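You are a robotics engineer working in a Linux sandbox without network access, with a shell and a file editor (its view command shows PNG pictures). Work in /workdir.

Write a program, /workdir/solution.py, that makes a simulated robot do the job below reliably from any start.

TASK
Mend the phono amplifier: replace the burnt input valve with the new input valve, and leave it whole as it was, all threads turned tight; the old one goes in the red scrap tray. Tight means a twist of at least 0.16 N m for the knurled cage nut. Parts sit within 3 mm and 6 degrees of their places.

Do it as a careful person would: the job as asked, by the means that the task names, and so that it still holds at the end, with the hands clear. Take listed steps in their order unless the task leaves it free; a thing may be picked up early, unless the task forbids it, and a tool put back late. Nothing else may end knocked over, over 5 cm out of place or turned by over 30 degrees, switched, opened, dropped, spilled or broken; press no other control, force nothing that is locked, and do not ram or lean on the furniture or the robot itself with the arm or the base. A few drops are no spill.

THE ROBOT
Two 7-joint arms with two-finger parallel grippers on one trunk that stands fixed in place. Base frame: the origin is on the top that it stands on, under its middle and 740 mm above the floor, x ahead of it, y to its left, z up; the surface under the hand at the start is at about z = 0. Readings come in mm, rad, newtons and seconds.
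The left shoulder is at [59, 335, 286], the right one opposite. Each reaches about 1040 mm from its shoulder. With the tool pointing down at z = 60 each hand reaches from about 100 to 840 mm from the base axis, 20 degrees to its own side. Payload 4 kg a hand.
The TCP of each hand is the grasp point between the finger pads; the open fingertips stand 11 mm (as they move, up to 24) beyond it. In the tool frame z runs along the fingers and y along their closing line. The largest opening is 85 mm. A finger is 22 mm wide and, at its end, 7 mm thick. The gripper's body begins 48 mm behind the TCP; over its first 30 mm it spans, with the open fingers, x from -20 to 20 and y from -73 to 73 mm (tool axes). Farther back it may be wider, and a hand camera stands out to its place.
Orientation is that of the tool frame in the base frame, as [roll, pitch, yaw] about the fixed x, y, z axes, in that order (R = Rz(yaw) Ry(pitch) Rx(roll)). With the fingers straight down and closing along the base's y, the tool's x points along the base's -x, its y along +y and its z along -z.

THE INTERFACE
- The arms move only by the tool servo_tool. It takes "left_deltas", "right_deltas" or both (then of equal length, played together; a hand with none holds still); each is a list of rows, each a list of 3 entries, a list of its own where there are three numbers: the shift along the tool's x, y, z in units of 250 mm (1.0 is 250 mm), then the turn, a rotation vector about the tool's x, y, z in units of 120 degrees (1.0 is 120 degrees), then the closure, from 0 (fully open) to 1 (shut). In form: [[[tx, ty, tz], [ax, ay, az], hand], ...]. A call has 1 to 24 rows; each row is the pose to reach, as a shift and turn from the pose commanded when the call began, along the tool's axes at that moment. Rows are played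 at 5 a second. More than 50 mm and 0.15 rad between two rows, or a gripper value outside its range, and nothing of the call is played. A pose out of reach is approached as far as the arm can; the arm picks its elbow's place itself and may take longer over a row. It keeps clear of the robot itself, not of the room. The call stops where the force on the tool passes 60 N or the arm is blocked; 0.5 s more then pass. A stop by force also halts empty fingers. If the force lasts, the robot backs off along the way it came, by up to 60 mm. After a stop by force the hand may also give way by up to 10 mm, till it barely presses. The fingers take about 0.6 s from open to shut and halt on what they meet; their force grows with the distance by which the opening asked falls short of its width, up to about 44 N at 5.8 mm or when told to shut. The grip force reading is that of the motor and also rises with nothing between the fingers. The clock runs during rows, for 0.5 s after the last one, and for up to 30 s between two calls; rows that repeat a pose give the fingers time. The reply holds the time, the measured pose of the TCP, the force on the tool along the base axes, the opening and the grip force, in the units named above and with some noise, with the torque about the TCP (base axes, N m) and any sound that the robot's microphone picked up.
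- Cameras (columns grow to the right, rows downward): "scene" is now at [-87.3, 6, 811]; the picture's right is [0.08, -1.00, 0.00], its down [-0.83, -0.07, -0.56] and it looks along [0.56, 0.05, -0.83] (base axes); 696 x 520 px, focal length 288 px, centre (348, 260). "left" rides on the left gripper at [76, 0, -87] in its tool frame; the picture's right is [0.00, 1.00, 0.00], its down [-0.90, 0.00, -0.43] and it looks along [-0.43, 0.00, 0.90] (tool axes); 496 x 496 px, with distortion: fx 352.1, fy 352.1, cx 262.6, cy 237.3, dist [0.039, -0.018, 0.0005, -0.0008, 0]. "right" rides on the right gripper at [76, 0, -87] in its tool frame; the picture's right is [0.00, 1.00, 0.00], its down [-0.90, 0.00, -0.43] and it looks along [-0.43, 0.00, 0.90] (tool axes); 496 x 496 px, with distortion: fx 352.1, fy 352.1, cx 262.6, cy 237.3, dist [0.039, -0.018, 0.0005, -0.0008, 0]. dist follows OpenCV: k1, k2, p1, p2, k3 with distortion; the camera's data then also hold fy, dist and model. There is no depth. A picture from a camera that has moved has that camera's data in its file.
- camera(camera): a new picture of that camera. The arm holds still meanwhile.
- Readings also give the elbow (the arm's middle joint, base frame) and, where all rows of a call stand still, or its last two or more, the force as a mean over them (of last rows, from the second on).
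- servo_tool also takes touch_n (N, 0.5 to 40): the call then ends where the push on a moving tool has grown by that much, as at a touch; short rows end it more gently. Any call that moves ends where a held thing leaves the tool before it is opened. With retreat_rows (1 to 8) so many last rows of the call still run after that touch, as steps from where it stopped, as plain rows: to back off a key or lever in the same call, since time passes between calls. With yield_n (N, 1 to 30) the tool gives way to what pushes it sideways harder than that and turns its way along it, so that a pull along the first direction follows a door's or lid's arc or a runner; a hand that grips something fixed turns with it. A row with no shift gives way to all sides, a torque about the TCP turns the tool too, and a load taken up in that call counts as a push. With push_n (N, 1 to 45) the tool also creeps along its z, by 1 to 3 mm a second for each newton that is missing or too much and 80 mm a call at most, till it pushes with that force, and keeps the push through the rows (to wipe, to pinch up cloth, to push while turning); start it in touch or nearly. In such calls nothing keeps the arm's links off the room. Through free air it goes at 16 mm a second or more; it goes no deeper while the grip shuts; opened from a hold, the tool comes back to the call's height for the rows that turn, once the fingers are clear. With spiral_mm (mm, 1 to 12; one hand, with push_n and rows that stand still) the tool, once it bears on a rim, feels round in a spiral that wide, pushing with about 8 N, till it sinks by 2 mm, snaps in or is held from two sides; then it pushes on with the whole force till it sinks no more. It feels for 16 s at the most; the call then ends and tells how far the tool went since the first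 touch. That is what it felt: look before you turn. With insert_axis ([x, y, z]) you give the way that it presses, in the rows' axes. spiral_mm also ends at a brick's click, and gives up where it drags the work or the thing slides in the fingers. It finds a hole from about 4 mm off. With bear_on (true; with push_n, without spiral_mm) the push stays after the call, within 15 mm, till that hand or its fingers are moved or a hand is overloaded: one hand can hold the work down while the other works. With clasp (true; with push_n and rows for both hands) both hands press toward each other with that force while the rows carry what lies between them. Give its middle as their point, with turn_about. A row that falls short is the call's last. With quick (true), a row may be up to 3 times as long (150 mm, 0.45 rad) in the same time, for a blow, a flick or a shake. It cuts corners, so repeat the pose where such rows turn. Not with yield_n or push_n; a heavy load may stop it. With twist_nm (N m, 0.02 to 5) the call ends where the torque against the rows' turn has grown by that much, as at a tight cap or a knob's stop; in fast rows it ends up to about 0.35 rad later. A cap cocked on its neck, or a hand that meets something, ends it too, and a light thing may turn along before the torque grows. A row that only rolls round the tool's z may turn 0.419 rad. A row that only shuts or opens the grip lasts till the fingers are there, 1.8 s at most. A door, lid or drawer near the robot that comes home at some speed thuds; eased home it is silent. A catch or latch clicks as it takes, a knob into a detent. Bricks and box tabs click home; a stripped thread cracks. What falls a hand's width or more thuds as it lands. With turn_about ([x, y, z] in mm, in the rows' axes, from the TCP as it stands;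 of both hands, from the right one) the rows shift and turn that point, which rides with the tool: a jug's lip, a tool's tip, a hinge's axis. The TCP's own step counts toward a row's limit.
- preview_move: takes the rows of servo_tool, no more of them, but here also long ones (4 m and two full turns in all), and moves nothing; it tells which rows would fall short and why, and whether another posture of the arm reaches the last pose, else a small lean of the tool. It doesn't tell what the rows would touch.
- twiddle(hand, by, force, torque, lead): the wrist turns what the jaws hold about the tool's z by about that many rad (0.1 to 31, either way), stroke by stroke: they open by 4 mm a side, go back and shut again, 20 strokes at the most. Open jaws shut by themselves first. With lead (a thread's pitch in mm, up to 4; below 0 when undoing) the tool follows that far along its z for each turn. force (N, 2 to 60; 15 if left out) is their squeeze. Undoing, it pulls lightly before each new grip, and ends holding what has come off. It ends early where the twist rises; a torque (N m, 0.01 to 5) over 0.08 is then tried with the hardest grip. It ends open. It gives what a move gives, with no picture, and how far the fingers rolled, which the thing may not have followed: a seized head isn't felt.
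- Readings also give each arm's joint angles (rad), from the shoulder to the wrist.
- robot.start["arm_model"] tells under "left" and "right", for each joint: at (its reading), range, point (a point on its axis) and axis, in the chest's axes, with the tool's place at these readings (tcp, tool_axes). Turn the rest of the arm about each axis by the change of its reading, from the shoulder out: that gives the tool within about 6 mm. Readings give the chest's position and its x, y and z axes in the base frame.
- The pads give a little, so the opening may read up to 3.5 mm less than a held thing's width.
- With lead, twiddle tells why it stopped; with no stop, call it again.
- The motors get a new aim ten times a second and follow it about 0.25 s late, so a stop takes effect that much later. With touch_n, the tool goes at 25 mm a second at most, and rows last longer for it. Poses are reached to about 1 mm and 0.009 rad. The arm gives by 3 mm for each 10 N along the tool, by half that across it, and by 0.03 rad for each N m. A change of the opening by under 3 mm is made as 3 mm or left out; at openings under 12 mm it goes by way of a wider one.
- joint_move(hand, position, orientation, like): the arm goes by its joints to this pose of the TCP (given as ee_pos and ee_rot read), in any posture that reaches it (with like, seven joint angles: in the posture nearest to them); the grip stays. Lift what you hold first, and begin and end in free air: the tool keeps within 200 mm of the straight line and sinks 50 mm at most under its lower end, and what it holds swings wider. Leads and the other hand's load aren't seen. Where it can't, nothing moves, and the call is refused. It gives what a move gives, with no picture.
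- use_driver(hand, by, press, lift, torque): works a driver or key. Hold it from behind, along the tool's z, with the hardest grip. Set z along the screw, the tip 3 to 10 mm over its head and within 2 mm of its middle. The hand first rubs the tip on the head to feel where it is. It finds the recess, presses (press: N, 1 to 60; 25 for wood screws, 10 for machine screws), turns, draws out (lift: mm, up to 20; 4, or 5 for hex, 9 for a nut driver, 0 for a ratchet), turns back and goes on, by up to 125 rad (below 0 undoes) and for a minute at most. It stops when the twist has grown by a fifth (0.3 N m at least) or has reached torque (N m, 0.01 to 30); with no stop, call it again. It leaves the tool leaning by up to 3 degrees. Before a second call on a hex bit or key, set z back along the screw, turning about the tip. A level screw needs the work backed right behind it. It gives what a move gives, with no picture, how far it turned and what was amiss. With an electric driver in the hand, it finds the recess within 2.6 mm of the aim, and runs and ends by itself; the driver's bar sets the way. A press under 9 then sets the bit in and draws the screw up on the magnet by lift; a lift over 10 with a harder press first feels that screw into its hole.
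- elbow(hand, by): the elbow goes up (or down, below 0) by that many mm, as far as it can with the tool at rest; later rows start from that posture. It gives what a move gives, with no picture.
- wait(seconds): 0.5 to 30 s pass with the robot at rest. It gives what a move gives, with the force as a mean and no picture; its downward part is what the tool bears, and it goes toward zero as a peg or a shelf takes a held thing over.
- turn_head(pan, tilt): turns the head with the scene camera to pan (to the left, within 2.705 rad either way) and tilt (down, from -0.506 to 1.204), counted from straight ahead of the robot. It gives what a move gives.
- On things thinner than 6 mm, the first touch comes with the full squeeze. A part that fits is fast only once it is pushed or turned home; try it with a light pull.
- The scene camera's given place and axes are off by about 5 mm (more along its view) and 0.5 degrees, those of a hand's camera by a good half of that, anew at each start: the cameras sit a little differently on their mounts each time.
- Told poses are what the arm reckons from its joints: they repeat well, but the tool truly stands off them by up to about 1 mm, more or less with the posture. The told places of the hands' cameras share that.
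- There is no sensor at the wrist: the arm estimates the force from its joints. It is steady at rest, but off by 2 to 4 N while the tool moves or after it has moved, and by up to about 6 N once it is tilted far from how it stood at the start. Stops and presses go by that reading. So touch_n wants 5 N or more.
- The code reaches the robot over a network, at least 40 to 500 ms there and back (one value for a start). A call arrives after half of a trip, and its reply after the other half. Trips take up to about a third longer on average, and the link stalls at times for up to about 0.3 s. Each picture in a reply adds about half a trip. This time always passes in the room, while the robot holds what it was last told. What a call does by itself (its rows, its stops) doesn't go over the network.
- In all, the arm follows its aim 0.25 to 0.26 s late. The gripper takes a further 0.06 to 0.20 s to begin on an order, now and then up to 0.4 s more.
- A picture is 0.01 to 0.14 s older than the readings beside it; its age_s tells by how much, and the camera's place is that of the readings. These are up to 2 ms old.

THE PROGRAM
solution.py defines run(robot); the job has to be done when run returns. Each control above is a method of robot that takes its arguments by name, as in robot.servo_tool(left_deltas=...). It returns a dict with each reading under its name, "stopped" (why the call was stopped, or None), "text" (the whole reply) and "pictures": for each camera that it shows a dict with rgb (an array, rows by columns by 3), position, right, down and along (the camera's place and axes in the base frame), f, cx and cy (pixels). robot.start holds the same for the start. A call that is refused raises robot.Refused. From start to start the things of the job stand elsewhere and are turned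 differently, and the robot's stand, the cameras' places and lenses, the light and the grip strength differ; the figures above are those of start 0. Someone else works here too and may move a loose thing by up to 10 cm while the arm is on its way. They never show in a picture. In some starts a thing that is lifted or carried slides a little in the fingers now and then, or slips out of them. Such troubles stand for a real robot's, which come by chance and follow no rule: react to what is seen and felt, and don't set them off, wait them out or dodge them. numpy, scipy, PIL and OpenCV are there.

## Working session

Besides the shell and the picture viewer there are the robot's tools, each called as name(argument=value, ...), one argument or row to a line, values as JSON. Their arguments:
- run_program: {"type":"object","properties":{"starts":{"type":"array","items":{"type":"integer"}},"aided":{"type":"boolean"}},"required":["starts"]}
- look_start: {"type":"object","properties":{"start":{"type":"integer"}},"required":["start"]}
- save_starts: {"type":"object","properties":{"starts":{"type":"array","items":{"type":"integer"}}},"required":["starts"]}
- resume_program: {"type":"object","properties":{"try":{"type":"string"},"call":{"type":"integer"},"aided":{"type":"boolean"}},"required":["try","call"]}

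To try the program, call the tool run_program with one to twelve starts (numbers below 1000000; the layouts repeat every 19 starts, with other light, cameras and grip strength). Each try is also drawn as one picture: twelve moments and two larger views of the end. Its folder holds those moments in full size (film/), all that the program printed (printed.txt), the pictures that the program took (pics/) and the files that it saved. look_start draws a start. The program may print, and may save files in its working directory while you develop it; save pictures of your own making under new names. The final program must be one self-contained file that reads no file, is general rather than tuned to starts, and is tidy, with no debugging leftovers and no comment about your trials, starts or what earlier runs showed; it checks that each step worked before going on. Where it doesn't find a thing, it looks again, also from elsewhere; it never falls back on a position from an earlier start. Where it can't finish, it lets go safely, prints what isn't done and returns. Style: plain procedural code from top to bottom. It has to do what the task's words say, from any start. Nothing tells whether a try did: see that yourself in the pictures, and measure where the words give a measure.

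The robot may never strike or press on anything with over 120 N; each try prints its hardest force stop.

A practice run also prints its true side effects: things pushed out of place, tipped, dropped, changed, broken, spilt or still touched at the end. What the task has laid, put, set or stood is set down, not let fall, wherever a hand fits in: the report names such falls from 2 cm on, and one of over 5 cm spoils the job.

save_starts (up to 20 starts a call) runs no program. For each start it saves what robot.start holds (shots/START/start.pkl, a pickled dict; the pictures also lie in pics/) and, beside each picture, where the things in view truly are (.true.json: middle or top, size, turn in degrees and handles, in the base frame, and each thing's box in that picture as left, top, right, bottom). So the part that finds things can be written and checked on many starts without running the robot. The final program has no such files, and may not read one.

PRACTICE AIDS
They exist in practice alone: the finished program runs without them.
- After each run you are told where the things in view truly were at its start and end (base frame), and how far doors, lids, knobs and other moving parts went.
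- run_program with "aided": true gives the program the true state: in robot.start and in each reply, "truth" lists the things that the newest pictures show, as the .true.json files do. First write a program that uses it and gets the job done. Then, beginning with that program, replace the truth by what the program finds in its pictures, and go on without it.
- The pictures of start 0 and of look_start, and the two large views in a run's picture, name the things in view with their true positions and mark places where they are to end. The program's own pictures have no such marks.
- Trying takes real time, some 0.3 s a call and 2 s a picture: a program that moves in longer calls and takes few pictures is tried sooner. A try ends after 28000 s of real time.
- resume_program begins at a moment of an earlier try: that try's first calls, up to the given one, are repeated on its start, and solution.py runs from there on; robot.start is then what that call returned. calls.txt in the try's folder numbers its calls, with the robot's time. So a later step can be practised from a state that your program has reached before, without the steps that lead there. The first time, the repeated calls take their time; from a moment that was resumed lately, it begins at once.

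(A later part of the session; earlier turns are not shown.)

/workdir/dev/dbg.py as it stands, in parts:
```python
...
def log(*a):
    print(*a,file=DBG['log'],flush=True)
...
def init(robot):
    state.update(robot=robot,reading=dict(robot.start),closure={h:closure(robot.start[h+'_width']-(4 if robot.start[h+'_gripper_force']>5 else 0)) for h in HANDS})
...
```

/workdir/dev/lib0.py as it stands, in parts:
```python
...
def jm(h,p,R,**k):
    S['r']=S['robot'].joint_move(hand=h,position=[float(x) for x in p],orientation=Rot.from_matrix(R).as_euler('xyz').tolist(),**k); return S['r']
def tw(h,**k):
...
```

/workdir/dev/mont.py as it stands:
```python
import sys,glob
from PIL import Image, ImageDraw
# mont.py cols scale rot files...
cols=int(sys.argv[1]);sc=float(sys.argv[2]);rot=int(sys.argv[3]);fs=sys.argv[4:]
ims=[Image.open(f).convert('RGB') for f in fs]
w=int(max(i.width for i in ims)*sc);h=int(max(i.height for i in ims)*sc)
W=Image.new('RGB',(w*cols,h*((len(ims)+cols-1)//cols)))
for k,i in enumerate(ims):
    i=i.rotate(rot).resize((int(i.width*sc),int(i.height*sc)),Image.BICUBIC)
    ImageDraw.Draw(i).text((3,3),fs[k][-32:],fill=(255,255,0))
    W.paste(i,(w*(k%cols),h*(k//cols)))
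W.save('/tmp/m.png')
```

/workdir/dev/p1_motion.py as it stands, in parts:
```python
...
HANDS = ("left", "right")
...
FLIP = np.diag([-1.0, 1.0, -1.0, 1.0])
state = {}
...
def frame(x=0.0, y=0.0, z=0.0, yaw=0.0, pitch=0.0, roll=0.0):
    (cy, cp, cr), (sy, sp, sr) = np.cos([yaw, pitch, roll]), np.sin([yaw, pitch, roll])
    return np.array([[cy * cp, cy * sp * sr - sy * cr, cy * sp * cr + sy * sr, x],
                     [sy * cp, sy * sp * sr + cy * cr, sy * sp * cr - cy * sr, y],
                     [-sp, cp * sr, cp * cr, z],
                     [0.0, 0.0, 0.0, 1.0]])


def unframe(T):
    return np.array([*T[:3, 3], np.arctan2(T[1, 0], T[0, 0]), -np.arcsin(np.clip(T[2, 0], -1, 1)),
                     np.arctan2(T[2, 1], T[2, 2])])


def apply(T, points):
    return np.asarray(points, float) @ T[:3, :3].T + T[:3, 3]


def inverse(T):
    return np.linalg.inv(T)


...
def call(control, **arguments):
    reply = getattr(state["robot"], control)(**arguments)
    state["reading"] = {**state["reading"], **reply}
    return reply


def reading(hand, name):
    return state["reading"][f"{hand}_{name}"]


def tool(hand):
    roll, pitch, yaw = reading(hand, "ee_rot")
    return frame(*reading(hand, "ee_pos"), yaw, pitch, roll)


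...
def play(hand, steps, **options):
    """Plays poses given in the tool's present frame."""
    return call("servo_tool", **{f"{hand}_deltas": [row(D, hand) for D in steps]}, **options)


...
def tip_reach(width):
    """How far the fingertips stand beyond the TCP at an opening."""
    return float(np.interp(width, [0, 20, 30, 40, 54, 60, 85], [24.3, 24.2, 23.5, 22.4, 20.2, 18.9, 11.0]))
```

View /tmp/m.png

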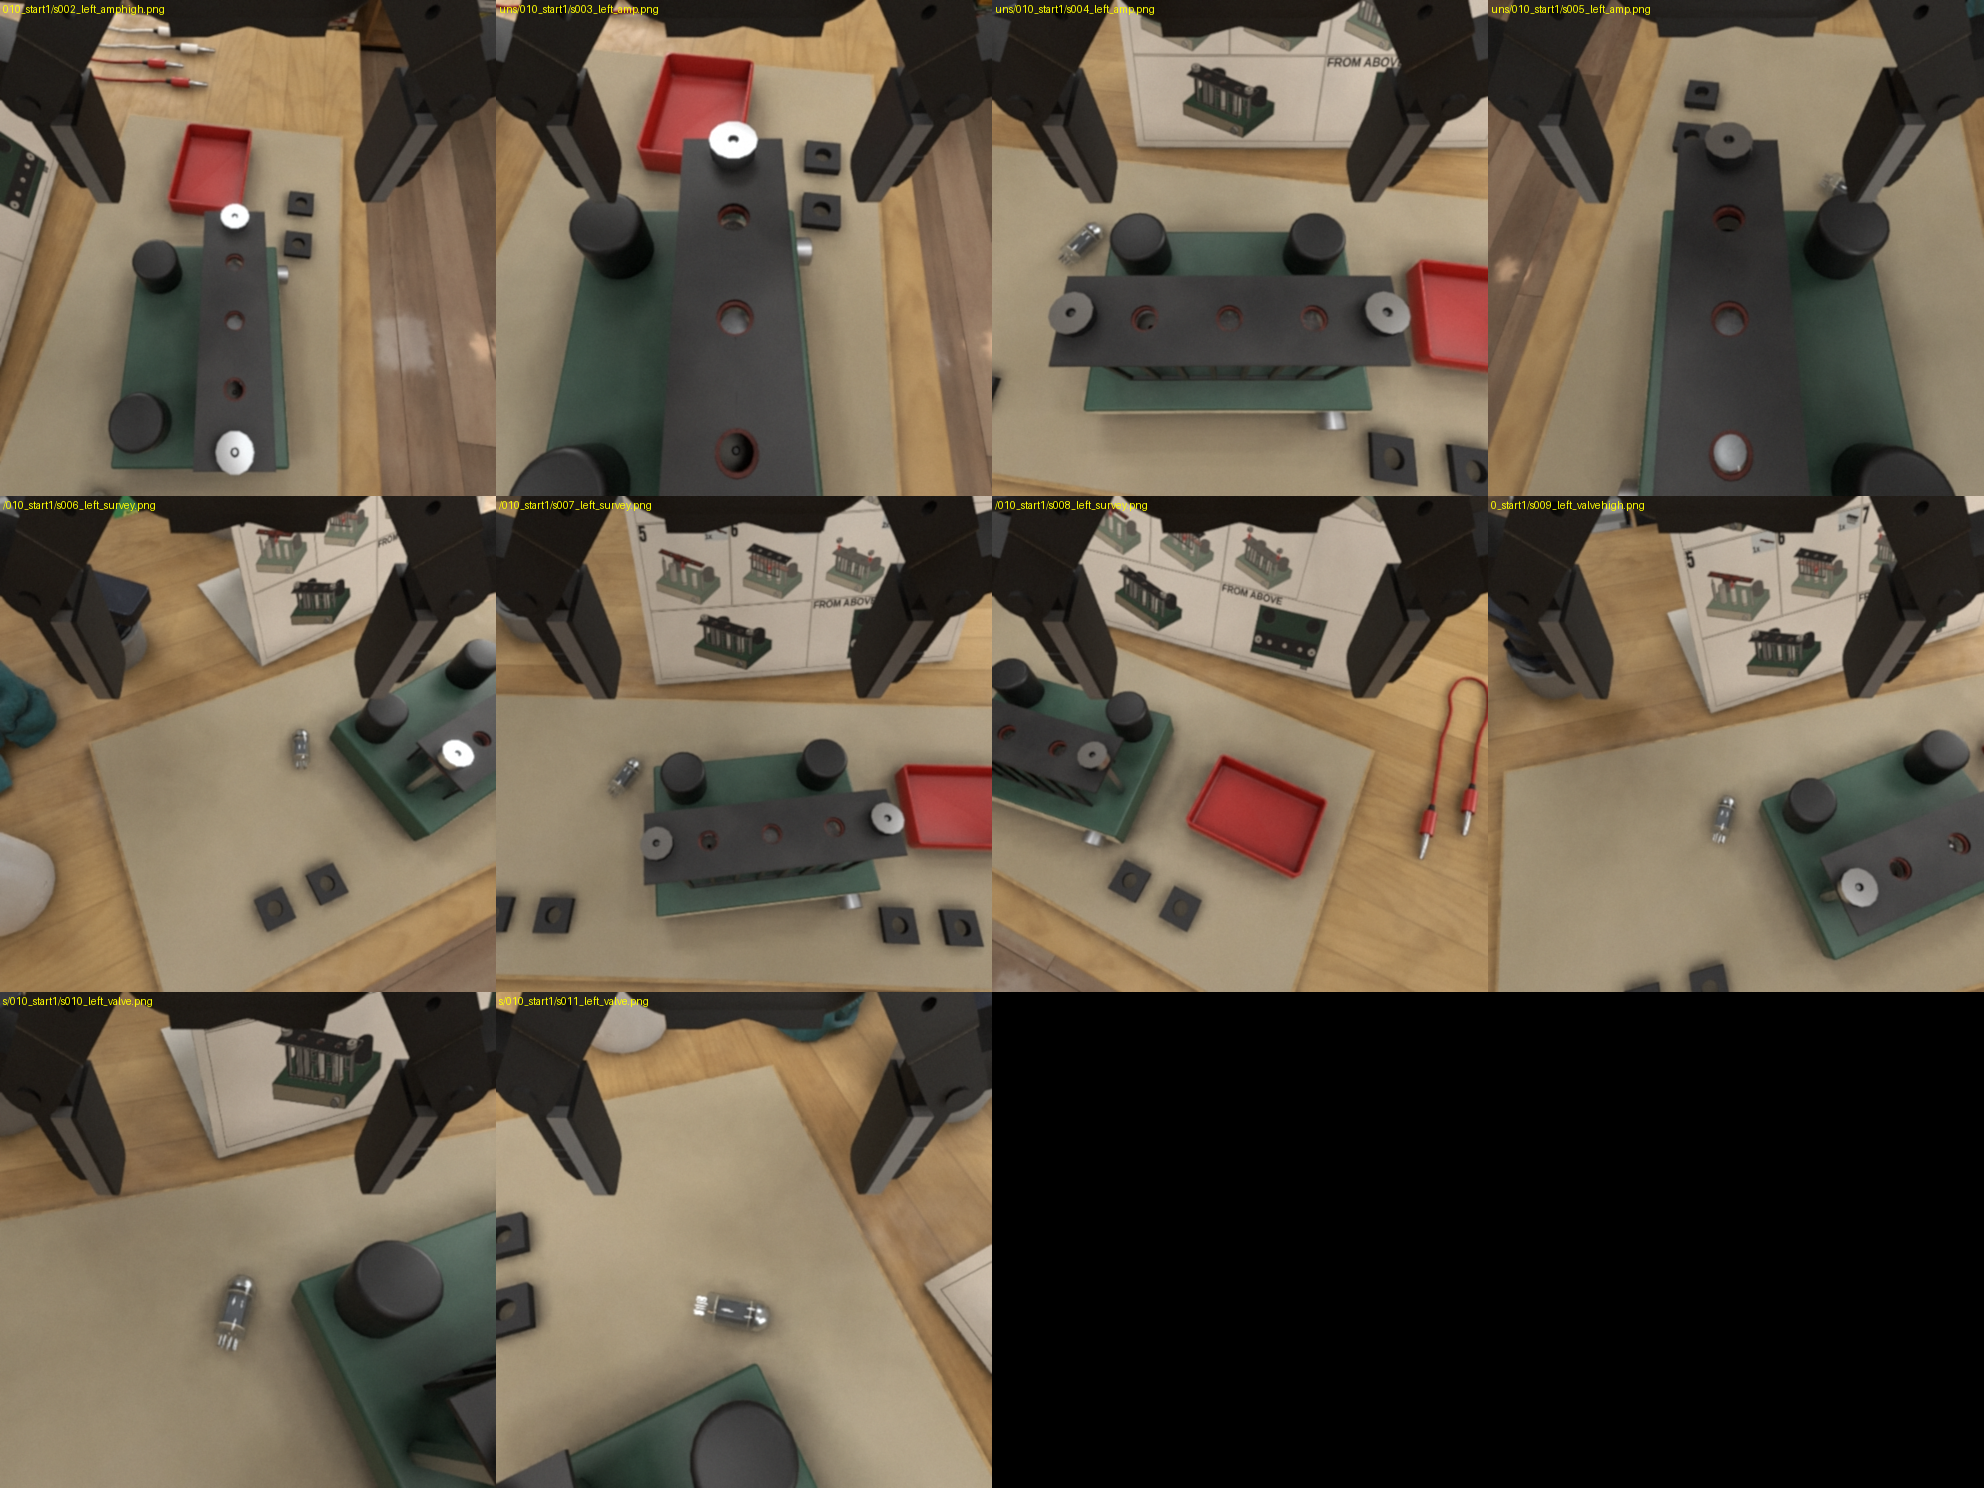

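```bash
cd /workdir; ls runs/00[3468]_start0/pics/*.png runs/007_start0/pics/*.png | tr '\n' ' '; python dev/mont.py 5 0.8 180 $(ls runs/006_start0/pics/*_right.png runs/007_start0/pics/*_right.png | head -25)
```

```text
runs/003_start0/pics/000_left.png runs/003_start0/pics/000_right.png runs/003_start0/pics/000_scene.png runs/003_start0/pics/004_right.png runs/003_start0/pics/006_right.png runs/003_start0/pics/008_right.png runs/003_start0/pics/011_right.png runs/003_start0/pics/013_right.png runs/003_start0/pics/016_right.png runs/003_start0/pics/018_right.png runs/003_start0/pics/023_right.png runs/003_start0/pics/026_right.png runs/003_start0/pics/029_right.png runs/003_start0/pics/032_right.png runs/003_start0/pics/034_right.png runs/003_start0/pics/037_right.png runs/004_start0/pics/000_left.png runs/004_start0/pics/000_right.png runs/004_start0/pics/000_scene.png runs/004_start0/pics/055_right.png runs/004_start0/pics/059_right.png runs/004_start0/pics/061_right.png runs/004_start0/pics/064_right.png runs/006_start0/pics/075_right.png runs/006_start0/pics/076_right.png runs/006_start0/pics/113_right.png runs/006_start0/pics/115_right.png runs/006_start0/pics/117_right.png runs/006_start0/pics/122_right.png runs/006_start0/pics/124_right.png runs/006_start0/pics/130_right.png runs/006_start0/pics/133_right.png runs/006_start0/pics/135_right.png runs/006_start0/pics/137_right.png runs/006_start0/pics/142_right.png runs/006_start0/pics/144_right.png runs/006_start0/pics/150_right.png runs/006_start0/pics/152_right.png runs/006_start0/pics/154_right.png runs/006_start0/pics/156_right.png runs/006_start0/pics/160_right.png runs/006_start0/pics/163_right.png runs/006_start0/pics/183_right.png runs/006_start0/pics/185_right.png runs/006_start0/pics/187_right.png runs/006_start0/pics/189_right.png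 runs/006_start0/pics/193_right.png runs/006_start0/pics/200_right.png runs/007_start0/pics/202_right.png runs/007_start0/pics/210_right.png runs/007_start0/pics/218_right.png runs/007_start0/pics/226_right.png runs/007_start0/pics/235_right.png runs/007_start0/pics/246_right.png runs/007_start0/pics/248_right.png runs/007_start0/pics/254_right.png runs/007_start0/pics/257_right.png runs/008_start0/pics/000_left.png runs/008_start0/pics/000_right.png runs/008_start0/pics/000_scene.png runs/008_start0/pics/010_scene.png runs/008_start0/pics/033_right.png runs/008_start0/pics/056_right.png runs/008_start0/pics/080_right.png runs/008_start0/pics/090_right.png 
```

View /tmp/m.png

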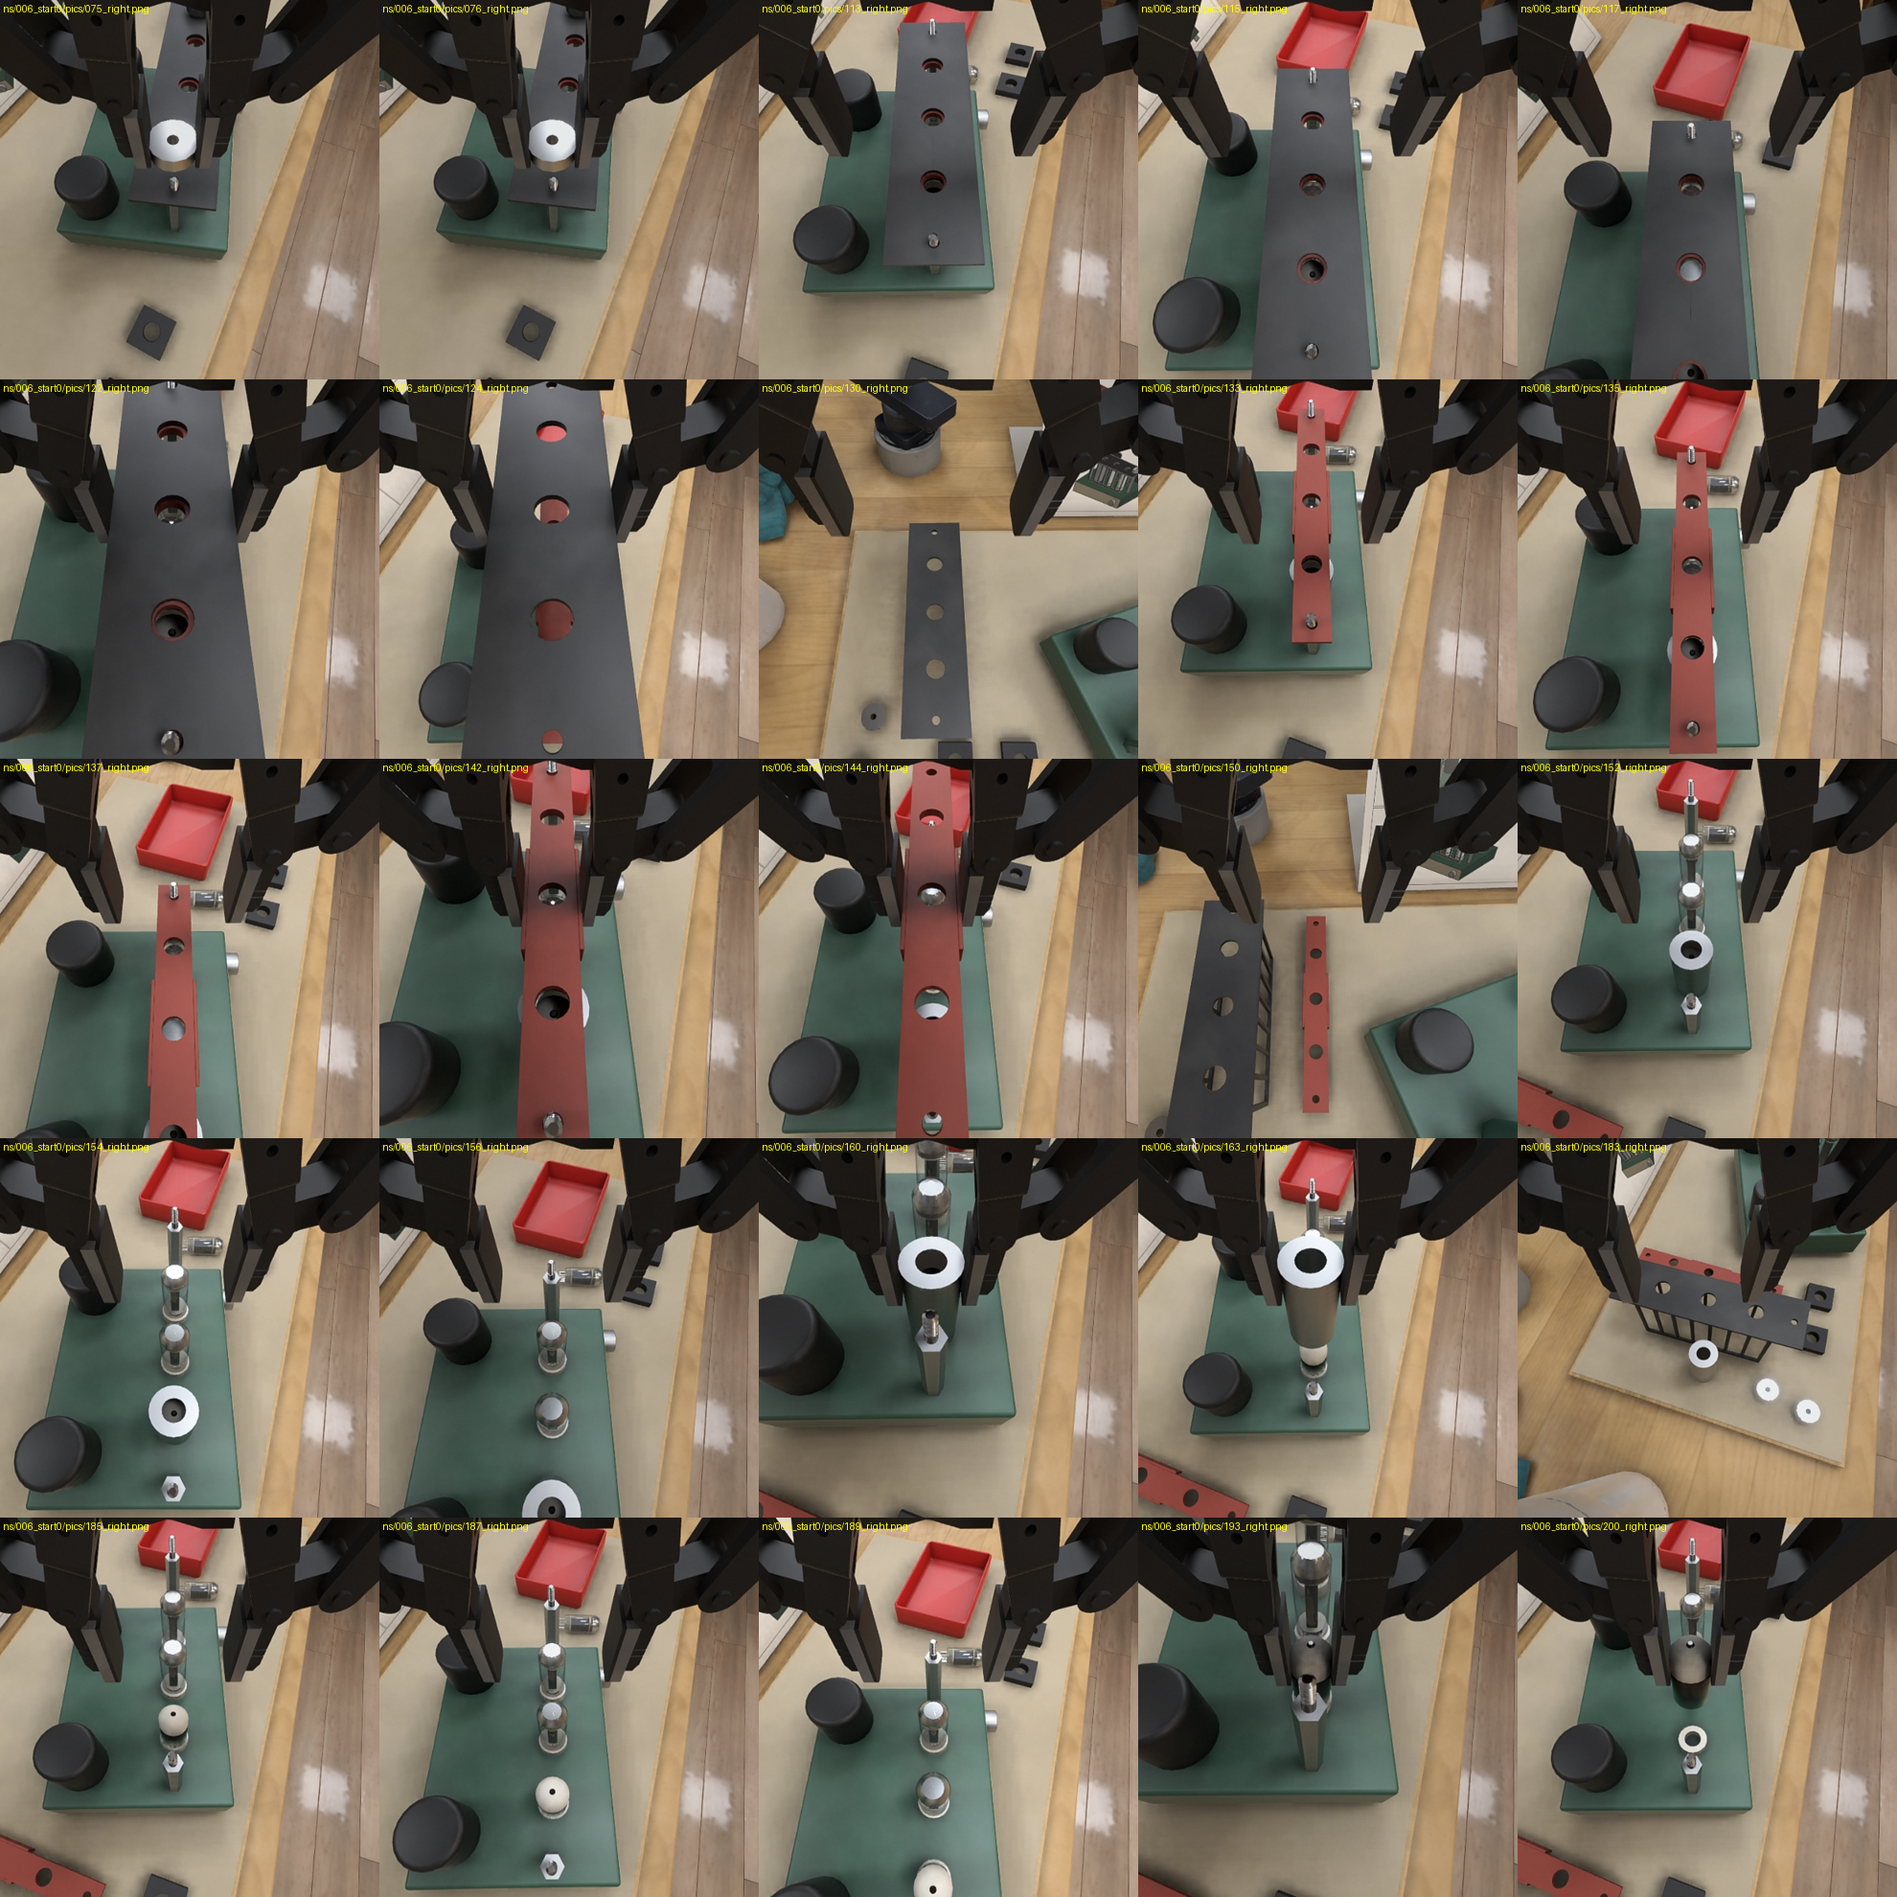

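```bash
cd /workdir/dev; cat > p2_vision.py <<'E'
def box(T, x, y, z):
    """A block with these ranges along the axes of T: its middle's pose and its half sizes."""
    ranges = np.array([x, y, z], float)
    return T @ frame(*ranges.mean(axis=1)), np.abs(ranges[:, 1] - ranges[:, 0]) / 2


def placed(T, boxes):
    return [(T @ pose, half) for pose, half in boxes]


def gripper_boxes(width):
    """The hand's shape in the tool frame: body, camera and the two jointed fingers."""
    tip, eye = tip_reach(width), np.eye(4)
    swing = np.arccos((width / 2 - 5.0) / 57.1) - 0.853
    elbow = np.array([30.6 + 31.8 * np.cos(swing - 0.13), -83 + 31.8 * np.sin(swing - 0.13)])
    knuckle = np.array([width / 2 + 25.6, tip - 51])
    boxes = [box(eye, (-20, 20), (-40, 40), (-80, -48)), box(eye, (-45, 45), (-45, 45), (-300, -75))]
    for side in (eye, frame(yaw=np.pi)):
        boxes.append(box(side, (-11, 11), (width / 2, width / 2 + 8), (tip - 38, tip)))
        for a, b, thick, wide in (((width / 2 + 5, tip - 6), (width / 2 + 10, tip - 40), 4, 8),
                                  ((width / 2 + 8, tip - 38), knuckle, 8, 14), (knuckle, elbow, 7, 14),
                                  ((width / 2 + 8, tip - 42), (12.7, -77), 8, 20), (elbow, (30, -83), 8, 14)):
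            dy, dz = np.subtract(b, a)
            link = side @ frame(0, *a, roll=np.arctan2(dz, dy))
            boxes.append(box(link, (-wide, wide), (-thick, np.hypot(dy, dz) + thick), (-thick, thick)))
    return boxes


def hidden(points, eye, boxes, margin=0.0):
    """Which points lie behind or inside one of the boxes, seen from the eye."""
    covered = np.zeros(len(points), bool)
    for pose, half in boxes:
        start = apply(inverse(pose), eye)
        rays = apply(inverse(pose), points) - start + 1e-9
        near, far = (-half - margin - start) / rays, (half + margin - start) / rays
        enter, leave = np.minimum(near, far).max(axis=1), np.maximum(near, far).min(axis=1)
        covered |= (enter < leave) & (enter < 1) & (leave > 0)
    return covered


def make_view(camera, picture, width):
    told = np.eye(4)
    told[:3, :3] = Rotation.from_matrix(np.column_stack([picture[k] for k in ("right", "down", "along")])).as_matrix()
    told[:3, 3] = picture["position"]
    rgb = cv2.GaussianBlur(picture["rgb"].astype(np.float32) / 255, (0, 0), 0.7)
    return {"camera": camera, "told": told, "rgb": rgb, "lab": cv2.cvtColor(rgb, cv2.COLOR_RGB2Lab),
            "focus": np.array([picture["f"], picture.get("fy", picture["f"])]),
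            "centre": np.array([picture["cx"], picture["cy"]]), "dist": picture.get("dist", np.zeros(5)),
            "fingers": placed(told @ inverse(CAMERA_MOUNT), gripper_boxes(width)) if camera in HANDS else []}


def camera_pose(view):
    return view["told"] @ state["mount"][view["camera"]]


def to_pixels(view, points):
    """Pixel places of points given in the camera's frame; far outside for those out of its field."""
    x, y = (points[:, :2] / np.maximum(points[:, 2:], 1e-3)).T
    r2 = np.minimum(x * x + y * y, 2.5)
    k1, k2, p1, p2, k3 = view["dist"]
    radial = 1 + r2 * (k1 + r2 * (k2 + r2 * k3))
    bent = np.column_stack([x * radial + 2 * p1 * x * y + p2 * (r2 + 2 * x * x),
                            y * radial + p1 * (r2 + 2 * y * y) + 2 * p2 * x * y])
    return np.clip(bent * view["focus"] + view["centre"], -3000, 3000)


def visible(view, points, boxes=()):
    pose = camera_pose(view)
    pixels = to_pixels(view, apply(inverse(pose), points))
    seen = np.all((pixels > 3) & (pixels < np.array(view["lab"].shape[1::-1]) - 4), axis=1)
    seen[seen] = ~(hidden(points[seen], pose[:3, 3], view["fingers"], 1.0) | hidden(points[seen], pose[:3, 3], boxes))
    return seen


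def sample(image, pixels):
    return cv2.remap(image, pixels.astype(np.float32), None, cv2.INTER_LINEAR, borderMode=cv2.BORDER_REPLICATE)


def flatten(view, T, half, cell, boxes=(), channel="lab"):
    """The picture redrawn on the xy plane of T (columns along x, rows along y), and which cells it shows."""
    x, y = np.meshgrid(*[np.arange(-round(h / cell), round(h / cell) + 1) * cell for h in half])
    points = apply(T, np.column_stack([x.ravel(), y.ravel(), np.zeros(x.size)]))
    pixels = to_pixels(view, apply(inverse(camera_pose(view)), points))
    return sample(view[channel], pixels.reshape(*x.shape, 2)), visible(view, points, boxes).reshape(x.shape)


def segment(a, b, spacing=3.0):
    """Edge samples, each a point and the edge's direction."""
    a, b = np.array(a, float), np.array(b, float)
    length = np.linalg.norm(b - a)
    count = max(2, int(length / spacing))
    return np.hstack([a + np.outer((np.arange(count) + 0.5) / count, b - a), np.tile((b - a) / length, (count, 1))])


def rectangle(x, y, z, spacing=3.0):
    corners = [(x[0], y[0], z), (x[1], y[0], z), (x[1], y[1], z), (x[0], y[1], z)]
    return np.vstack([segment(corners[i - 1], corners[i], spacing) for i in range(4)])


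def circle(x, y, z, radius, spacing=2.0):
    count = max(12, int(2 * np.pi * radius / spacing))
    angle = np.arange(count) * 2 * np.pi / count
    c, s, zero = np.cos(angle), np.sin(angle), np.zeros(count)
    return np.column_stack([x + radius * c, y + radius * s, z + zero, -s, c, zero])


def edge_offsets(view, pixels, normals, reach):
    """How far along its normal each sample finds the clearest edge nearby, and how clear that is."""
    steps = np.arange(-reach - 1.5, reach + 1.6, 0.5)
    line = pixels[:, None] + steps[:, None] * normals[:, None]
    along = (normals[:, ::-1] * [1, -1])[:, None]
    profile = sum(sample(view["lab"], line + k * along) for k in (-1, 0, 1)) / 3
    slope = np.linalg.norm((profile[:, 2:] - profile[:, :-2]) * [1, 1.5, 1.5], axis=2)
    before, here, after = slope[:, :-2], slope[:, 1:-1], slope[:, 2:]
    merit = np.sqrt(here) * ((here >= before) & (here > after)) * np.exp(-0.5 * (steps[2:-2] / reach) ** 2)
    index = np.arange(len(pixels)), merit.argmax(axis=1)
    shift = 0.25 * (before - after)[index] / np.minimum((before - 2 * here + after)[index], -1e-6)
    strength = here[index] * (merit[index] > 0)
    return steps[2:-2][index[1]] + np.clip(shift, -0.25, 0.25), strength ** 2 / (strength ** 2 + 2.0 ** 2)


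def fit(items, spread, reaches=(6, 4, 3, 2, 1.5, 1.5)):
    """Finds the parameters that lay model edges on the pictures' edges.

    Each item is (view, edges, function from the parameters to the model's pose in the camera's frame).
    Returns the parameters and the share of the samples that found their edge."""
    values, spread = np.zeros(len(spread)), np.array(spread, float)
    items = [item for item in items if len(item[1])]
    if not items:
        return values, 0.0
    for reach in reaches:
        rows, offsets, weights = [], [], []
        for view, edges, pose_of in items:
            pixels = to_pixels(view, apply(pose_of(values), edges[:, :3]))
            tangents = to_pixels(view, apply(pose_of(values), edges[:, :3] + 0.1 * edges[:, 3:])) - pixels
            normals = tangents[:, ::-1] * [1, -1] / (np.linalg.norm(tangents, axis=1, keepdims=True) + 1e-9)
            offset, weight = edge_offsets(view, pixels, normals, reach)
            rows.append(np.column_stack([
                ((to_pixels(view, apply(pose_of(values + step), edges[:, :3])) - pixels) * normals).sum(axis=1) * 1000
                for step in np.diag(spread / 1000)]))
            offsets.append(offset)
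            weights.append(weight)
        slopes, offset, weight = np.vstack(rows), np.concatenate(offsets), np.concatenate(weights)
        step = np.zeros(len(spread))
        for _ in range(4):
            trust = weight / (1 + ((offset - slopes @ step) / (0.3 * reach)) ** 2)
            step = np.linalg.solve((slopes.T * trust) @ slopes + np.eye(len(spread)),
                                   (slopes.T * trust) @ offset - values / spread)
        values = values + step * spread
    return values, float(np.mean(weight * (np.abs(offset - slopes @ step) < 1.0)))


E
cat > off.py <<'E'
import sys,glob,pickle,json,os
import numpy as np, cv2
_d=os.path.dirname(os.path.abspath(__file__))
for _p in sorted(glob.glob(_d+'/p[0-9]_*.py')): exec(compile(open(_p).read(),_p,'exec'))
state['mount']={k:np.eye(4) for k in ('scene','left','right')}
STARTS=[1,2,3,4,5,6,8,9,10,13,15,16]
def load(f,width=None):
    b=f[:-4]; rgb=cv2.imread(b+'.png')[:,:,::-1]
    if os.path.exists(b+'.pkl'):
        d=pickle.load(open(b+'.pkl','rb')); P=d['pic']; r=d['r']; cam=os.path.basename(b).split('_')[1]
    else:
        P=json.load(open(b+'.json')); P={k:(np.array(v) if isinstance(v,list) else v) for k,v in P.items()}; r={}; cam=b.split('_')[-1]
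    P['rgb']=rgb
    v=make_view(cam,P,width or r.get(cam+'_width',85)); v['r']=r; v['raw']=rgb.copy(); v['name']=b
    return v
def T_(v,name,k=0):
    L=[t for t in v['r'].get('truth',[]) if t['name']==name and 'centre' in t]
    return L[k] if len(L)>k else None
def TF(t,z=0): return frame(*t['centre'][:2],z,np.radians(t['yaw']))
def px(v,pts): return to_pixels(v,apply(inverse(camera_pose(v)),np.atleast_2d(pts)))
def draw(v,pts,sc=2,img=None,col=(0,255,255)):
    if img is None: img=cv2.resize(v['raw'][:,:,::-1],None,fx=sc,fy=sc,interpolation=cv2.INTER_CUBIC)
    for p in px(v,pts): cv2.circle(img,tuple(int(x) for x in np.round(((p+.5)*sc-.5)*16)),12,col,-1,cv2.LINE_AA,4)
    return img
def sheet(ims,cols,fn='/tmp/m.png'):
    h=max(i.shape[0] for i in ims); w=max(i.shape[1] for i in ims)
    W=np.zeros((h*((len(ims)+cols-1)//cols),w*cols,3),np.uint8)
    for k,i in enumerate(ims):
        if i.ndim==2: i=cv2.cvtColor(i,cv2.COLOR_GRAY2BGR)
        W[h*(k//cols):h*(k//cols)+i.shape[0],w*(k%cols):w*(k%cols)+i.shape[1]]=i
    cv2.imwrite(fn,W)
def u8(rgb): return np.ascontiguousarray((np.clip(rgb,0,1)*255).astype(np.uint8)[:,:,::-1])
def rr(v,n=1): return np.round(np.asarray(v,float),n).tolist()
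E
python - <<'E'
import pickle,numpy as np,glob,json
exec(open('/workdir/dev/p1_motion.py').read())
for f in sorted(glob.glob('/workdir/runs/010_start*/s003*.pkl')):
    d=pickle.load(open(f,'rb')); h=f.split('_')[-2]; state['reading']=d['r']; P=d['pic']
    C=np.eye(4); C[:3,:3]=np.column_stack([P[k] for k in('right','down','along')]); C[:3,3]=P['position']
    M=inverse(tool(h))@C
    print(f[14:26],h,np.round(unframe(M),3),P['f'],P['fy'],P['cx'],P['cy'],P['dist'])
print(open('/workdir/runs/006_start0/pics/075_right.json').read())
E
```

```text
Traceback (most recent call last):
  File "<stdin>", line 6, in <module>
  File "<string>", line 68, in tool
  File "<string>", line 64, in reading
KeyError: 'left_ee_rot'
```

```bash
cd /workdir/dev; python - <<'E'
import pickle,numpy as np,glob,json
d=pickle.load(open('/workdir/runs/010_start1/s003_left_amp.pkl','rb'))
print({k:(v if k!='truth' else '..') for k,v in d['r'].items()})
d=pickle.load(open('/workdir/shots/1/start.pkl','rb'))
print(d.keys())
exec(open('/workdir/dev/p1_motion.py').read())
for s in range(0,19,2):
  d=pickle.load(open(f'/workdir/shots/{s}/start.pkl','rb')); state['reading']=d
  for h in HANDS:
    P=d['pictures'][h]
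    C=np.eye(4); C[:3,:3]=np.column_stack([P[k] for k in('right','down','along')]); C[:3,3]=P['position']
    M=inverse(tool(h))@C
    print(s,h,np.round(unframe(M),3),P['f'],P['fy'],P['cx'],P['cy'],P['dist'])
print(open('/workdir/runs/006_start0/pics/075_right.json').read())
E
```

```text
{'stopped': None, 'text': 'taken', 'taken': '', 'truth': '..'}
dict_keys(['stopped', 'text', 'clock', 'left_ee_pos', 'left_ee_rot', 'left_force', 'left_wrist_torque', 'left_width', 'left_gripper_force', 'left_joint angles', 'left_elbow', 'right_ee_pos', 'right_ee_rot', 'right_force', 'right_wrist_torque', 'right_width', 'right_gripper_force', 'right_joint angles', 'right_elbow', 'chest position', 'chest axes', 'head pan, tilt', 'pictures', 'arm_model'])
0 left [ 76.8    -0.606 -86.9     1.571   0.     -0.445] 352.1 352.1 262.6 237.3 [ 0.039  -0.018   0.0005 -0.0008  0.    ]
0 right [ 76.7     0.22  -87.      1.569  -0.     -0.444] 352.1 352.1 262.6 237.3 [ 0.039  -0.018   0.0005 -0.0008  0.    ]
2 left [ 75.6    -0.407 -87.1     1.571   0.     -0.443] 352.1 352.1 262.6 237.3 [ 0.039  -0.018   0.0005 -0.0008  0.    ]
2 right [ 76.427  -0.73  -86.953   1.571   0.     -0.442] 352.1 352.1 262.6 237.3 [ 0.039  -0.018   0.0005 -0.0008  0.    ]
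4 left [ 76.099   0.957 -87.      1.571  -0.     -0.444] 352.1 352.1 262.6 237.3 [ 0.039  -0.018   0.0005 -0.0008  0.    ]
4 right [ 7.5974e+01  1.8200e-01 -8.7349e+01  1.5710e+00  1.0000e-03 -4.4400e-01] 352.1 352.1 262.6 237.3 [ 0.039  -0.018   0.0005 -0.0008  0.    ]
6 left [ 7.6575e+01 -7.1900e-01 -8.7147e+01  1.5720e+00 -2.0000e-03 -4.4500e-01] 352.1 352.1 262.6 237.3 [ 0.039  -0.018   0.0005 -0.0008  0.    ]
6 right [ 7.690e+01 -1.030e-01 -8.720e+01  1.572e+00 -2.000e-03 -4.440e-01] 352.1 352.1 262.6 237.3 [ 0.039  -0.018   0.0005 -0.0008  0.    ]
8 left [ 7.5761e+01 -9.1000e-02 -8.6873e+01  1.5720e+00  2.0000e-03 -4.4400e-01] 352.1 352.1 262.6 237.3 [ 0.039  -0.018   0.0005 -0.0008  0.    ]
8 right [ 7.61e+01 -7.00e-02 -8.70e+01  1.57e+00  1.00e-03 -4.45e-01] 352.1 352.1 262.6 237.3 [ 0.039  -0.018   0.0005 -0.0008  0.    ]
10 left [ 7.6175e+01 -8.1700e-01 -8.7048e+01  1.5720e+00  2.0000e-03 -4.4400e-01] 352.1 352.1 262.6 237.3 [ 0.039  -0.018   0.0005 -0.0008  0.    ]
10 right [ 7.690e+01 -1.830e-01 -8.700e+01  1.572e+00  3.000e-03 -4.440e-01] 352.1 352.1 262.6 237.3 [ 0.039  -0.018   0.0005 -0.0008  0.    ]
12 left [ 75.774  -0.504 -86.749   1.57   -0.     -0.446] 352.1 352.1 262.6 237.3 [ 0.039  -0.018   0.0005 -0.0008  0.    ]
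12 right [ 76.899  -0.697 -87.002   1.569  -0.     -0.446] 352.1 352.1 262.6 237.3 [ 0.039  -0.018   0.0005 -0.0008  0.    ]
14 left [ 76.026  -0.883 -86.851   1.571   0.     -0.444] 352.1 352.1 262.6 237.3 [ 0.039  -0.018   0.0005 -0.0008  0.    ]
14 right [ 76.626  -0.174 -87.153   1.571  -0.     -0.444] 352.1 352.1 262.6 237.3 [ 0.039  -0.018   0.0005 -0.0008  0.    ]
16 left [ 7.670e+01 -3.800e-01 -8.710e+01  1.571e+00  2.000e-03 -4.430e-01] 352.1 352.1 262.6 237.3 [ 0.039  -0.018   0.0005 -0.0008  0.    ]
16 right [ 7.690e+01  2.030e-01 -8.700e+01  1.571e+00  2.000e-03 -4.450e-01] 352.1 352.1 262.6 237.3 [ 0.039  -0.018   0.0005 -0.0008  0.    ]
18 left [ 7.70e+01  2.90e-01 -8.70e+01  1.57e+00 -2.00e-03 -4.45e-01] 352.1 352.1 262.6 237.3 [ 0.039  -0.018   0.0005 -0.0008  0.    ]
18 right [ 7.6701e+01  6.1600e-01 -8.6999e+01  1.5720e+00 -1.0000e-03 -4.4500e-01] 352.1 352.1 262.6 237.3 [ 0.039  -0.018   0.0005 -0.0008  0.    ]
{"position": [401.0, -219.5, 275.9], "right": [-0.9398, 0.3416, 0.0014], "down": [0.3091, 0.849, 0.4285], "along": [0.1452, 0.4032, -0.9035], "f": 352.1, "cx": 262.6, "cy": 237.3, "fy": 352.1, "dist": [0.039, -0.018, 0.0005, -0.0008, 0], "model": "radial", "age_s": 0.039}
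```

```bash
cd /workdir/dev; python - <<'E'
import pickle,numpy as np,glob,json,re
exec(open('/workdir/dev/p1_motion.py').read())
np.set_printoptions(suppress=True)
for s in (1,4,6):
  L=[l for l in open(f'/workdir/runs/010_start{s}/log.txt') if re.match('(amp|surv|valve)',l)]
  fs=sorted(glob.glob(f'/workdir/runs/010_start{s}/s0*.pkl'))[1:]
  for l,f in zip(L,fs):
    a,b=re.findall(r'\[[^\]]*\]',l)[:2]; T=frame(*eval(a),*np.radians(eval(b)))@FLIP
    P=pickle.load(open(f,'rb'))['pic']
    C=np.eye(4); C[:3,:3]=np.column_stack([P[k] for k in('right','down','along')]); C[:3,3]=P['position']
    print(s,f[-22:],np.round(unframe(inverse(T)@C),3),P['age_s'])
E
```

```text
1 /s002_left_amphigh.pkl [ 76.1     0.686 -86.801   1.571   0.001  -0.443] 0.044
1 art1/s003_left_amp.pkl [ 75.971   0.648 -86.768   1.57    0.     -0.444] 0.018
1 art1/s004_left_amp.pkl [ 75.891   0.095 -87.033   1.568   0.001  -0.444] 0.017
1 art1/s005_left_amp.pkl [ 76.767  -0.992 -86.931   1.57    0.001  -0.445] 0.04
1 1/s006_left_survey.pkl [ 75.939  -0.744 -86.704   1.569   0.001  -0.445] 0.021
1 1/s007_left_survey.pkl [ 75.462  -0.03  -86.869   1.571   0.     -0.444] 0.035
1 1/s008_left_survey.pkl [ 76.099  -0.446 -86.699   1.571   0.     -0.445] 0.036
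1 009_left_valvehigh.pkl [ 75.981   0.09  -86.666   1.571   0.     -0.445] 0.029
1 t1/s010_left_valve.pkl [ 75.734  -0.2   -86.937   1.57    0.     -0.444] 0.015
1 t1/s011_left_valve.pkl [ 76.156  -0.489 -87.134   1.571   0.001  -0.446] 0.039
4 s002_right_amphigh.pkl [ 76.864  -0.152 -86.435   1.571  -0.     -0.445] 0.113
4 rt4/s003_right_amp.pkl [ 75.986  -0.528 -86.9     1.569  -0.001  -0.446] 0.107
4 rt4/s004_right_amp.pkl [ 76.547  -0.548 -86.932   1.572   0.     -0.444] 0.083
4 rt4/s005_right_amp.pkl [ 76.931   0.315 -87.169   1.572  -0.001  -0.446] 0.087
4 rt4/s006_right_amp.pkl [ 76.178   0.509 -86.734   1.573  -0.     -0.445] 0.081
4 /s007_right_survey.pkl [ 76.969   0.125 -87.032   1.572   0.001  -0.445] 0.081
4 /s008_right_survey.pkl [ 76.998   0.567 -87.2     1.571  -0.001  -0.446] 0.094
4 /s009_right_survey.pkl [ 76.99    0.413 -86.967   1.57    0.     -0.445] 0.094
4 10_right_valvehigh.pkl [ 76.713   0.119 -86.8     1.57   -0.001  -0.445] 0.111
4 4/s011_right_valve.pkl [ 77.086  -0.228 -86.801   1.571  -0.001  -0.444] 0.109
4 4/s012_right_valve.pkl [ 76.336   0.508 -86.873   1.573  -0.     -0.445] 0.087
6 /s002_left_amphigh.pkl [ 76.447   0.306 -86.97    1.571   0.002  -0.443] 0.026
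6 art6/s003_left_amp.pkl [ 76.868  -0.871 -87.268   1.567   0.     -0.444] 0.045
6 art6/s004_left_amp.pkl [ 76.859   0.423 -87.202   1.573   0.002  -0.444] 0.031
6 art6/s005_left_amp.pkl [ 75.704   0.795 -87.098   1.574   0.001  -0.447] 0.05
6 6/s006_left_survey.pkl [ 77.152   0.385 -86.969   1.571   0.001  -0.443] 0.031
6 6/s007_left_survey.pkl [ 76.808   0.514 -87.271   1.571   0.002  -0.444] 0.032
6 6/s008_left_survey.pkl [ 76.368   0.49  -87.199   1.57    0.003  -0.445] 0.044
6 t6/s009_left_valve.pkl [ 76.722   0.847 -86.7     1.571   0.001  -0.445] 0.048
6 t6/s010_left_valve.pkl [ 75.573  -0.004 -87.005   1.572  -0.     -0.447] 0.044
```

```bash
cd /workdir/dev; cat > e3.py <<'E'
def run(robot):
    init(robot); h='left'
    np.set_printoptions(suppress=True,linewidth=200)
    def cam(tag):
        T=tool(h); P=call('camera',camera=h)['pictures'][h]
        C=np.eye(4); C[:3,:3]=np.column_stack([P[k] for k in('right','down','along')]); C[:3,3]=P['position']
        log(tag,'T',np.round(unframe(T@FLIP),4),'C',np.round(unframe(C),4),'M',np.round(unframe(inverse(T)@C),4))
    def w(n=1):
        for i in range(n):
            call('wait',seconds=0.5); log('  wait',np.round(unframe(tool(h)@FLIP),4),reading(h,'joint angles'))
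    cam('start'); w(3); cam('rest'); cam('rest')
    for d in (1,1,3,10,30):
        play(h,[frame(0,d)]); cam('moved%d'%d); w(2); cam('rest')
    for k in range(3):
        play(h,[np.eye(4)]); cam('null')
    play(h,[frame(yaw=0.4*(i+1)) for i in range(3)]); cam('rolled'); w(2); cam('rest')
E
cat p1_motion.py dbg.py e3.py > ../solution.py
```

```text
(no output)
```

run_program(
  starts=[1],
  aided=true,
)

```text
start 1: the program ran to its end; ended at 32 s after 42 calls; force stops 0; side effects: none; picture: runs/011_start1/film.png
truly, at the start (base frame, mm): phono amplifier chassis middle [460.0, -13.0, 74.0], turned 52.0 degrees; valve retainer bar middle [478.0, -27.0, 119.0], turned 52.0 degrees; valve cage middle [478.0, -27.0, 93.0], turned 52.0 degrees; output valve middle [477.0, -27.0, 87.0], turned 52.0 degrees; output valve middle [508.0, 12.0, 87.0], turned 52.0 degrees; new input valve middle [305.0, -73.0, 21.0], turned -163.0 degrees; valve shield middle [447.0, -66.0, 85.0], turned 52.0 degrees; knurled cage nut middle [423.0, -96.0, 134.0], turned 52.0 degrees; knurled cage nut middle [532.0, 42.0, 134.0], turned 52.0 degrees; burnt input valve middle [447.0, -66.0, 81.0], turned 52.0 degrees; red scrap tray top [599.0, 173.0, 15.0], turned 44.0 degrees; phono amplifier leaflet middle [273.0, 266.0, 133.0], turned 51.0 degrees; beige work board middle [422.0, -18.0, 10.0], turned 44.0 degrees
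truly, at the end (base frame, mm): phono amplifier chassis middle [460.0, -13.0, 74.0], turned 52.0 degrees; valve retainer bar middle [478.0, -27.0, 119.0], turned 52.0 degrees; valve cage middle [478.0, -27.0, 93.0], turned 52.0 degrees; output valve middle [477.0, -27.0, 87.0], turned 52.0 degrees; output valve middle [508.0, 12.0, 87.0], turned 52.0 degrees; new input valve middle [305.0, -73.0, 21.0], turned -163.0 degrees; valve shield middle [447.0, -66.0, 85.0], turned 52.0 degrees; knurled cage nut middle [423.0, -96.0, 134.0], turned 52.0 degrees; knurled cage nut middle [532.0, 42.0, 134.0], turned 52.0 degrees; burnt input valve middle [447.0, -66.0, 81.0], turned 52.0 degrees; red scrap tray top [599.0, 173.0, 15.0], turned 44.0 degrees; phono amplifier leaflet middle [273.0, 266.0, 133.0], turned 51.0 degrees; beige work board middle [422.0, -18.0, 10.0], turned 44.0 degrees
```

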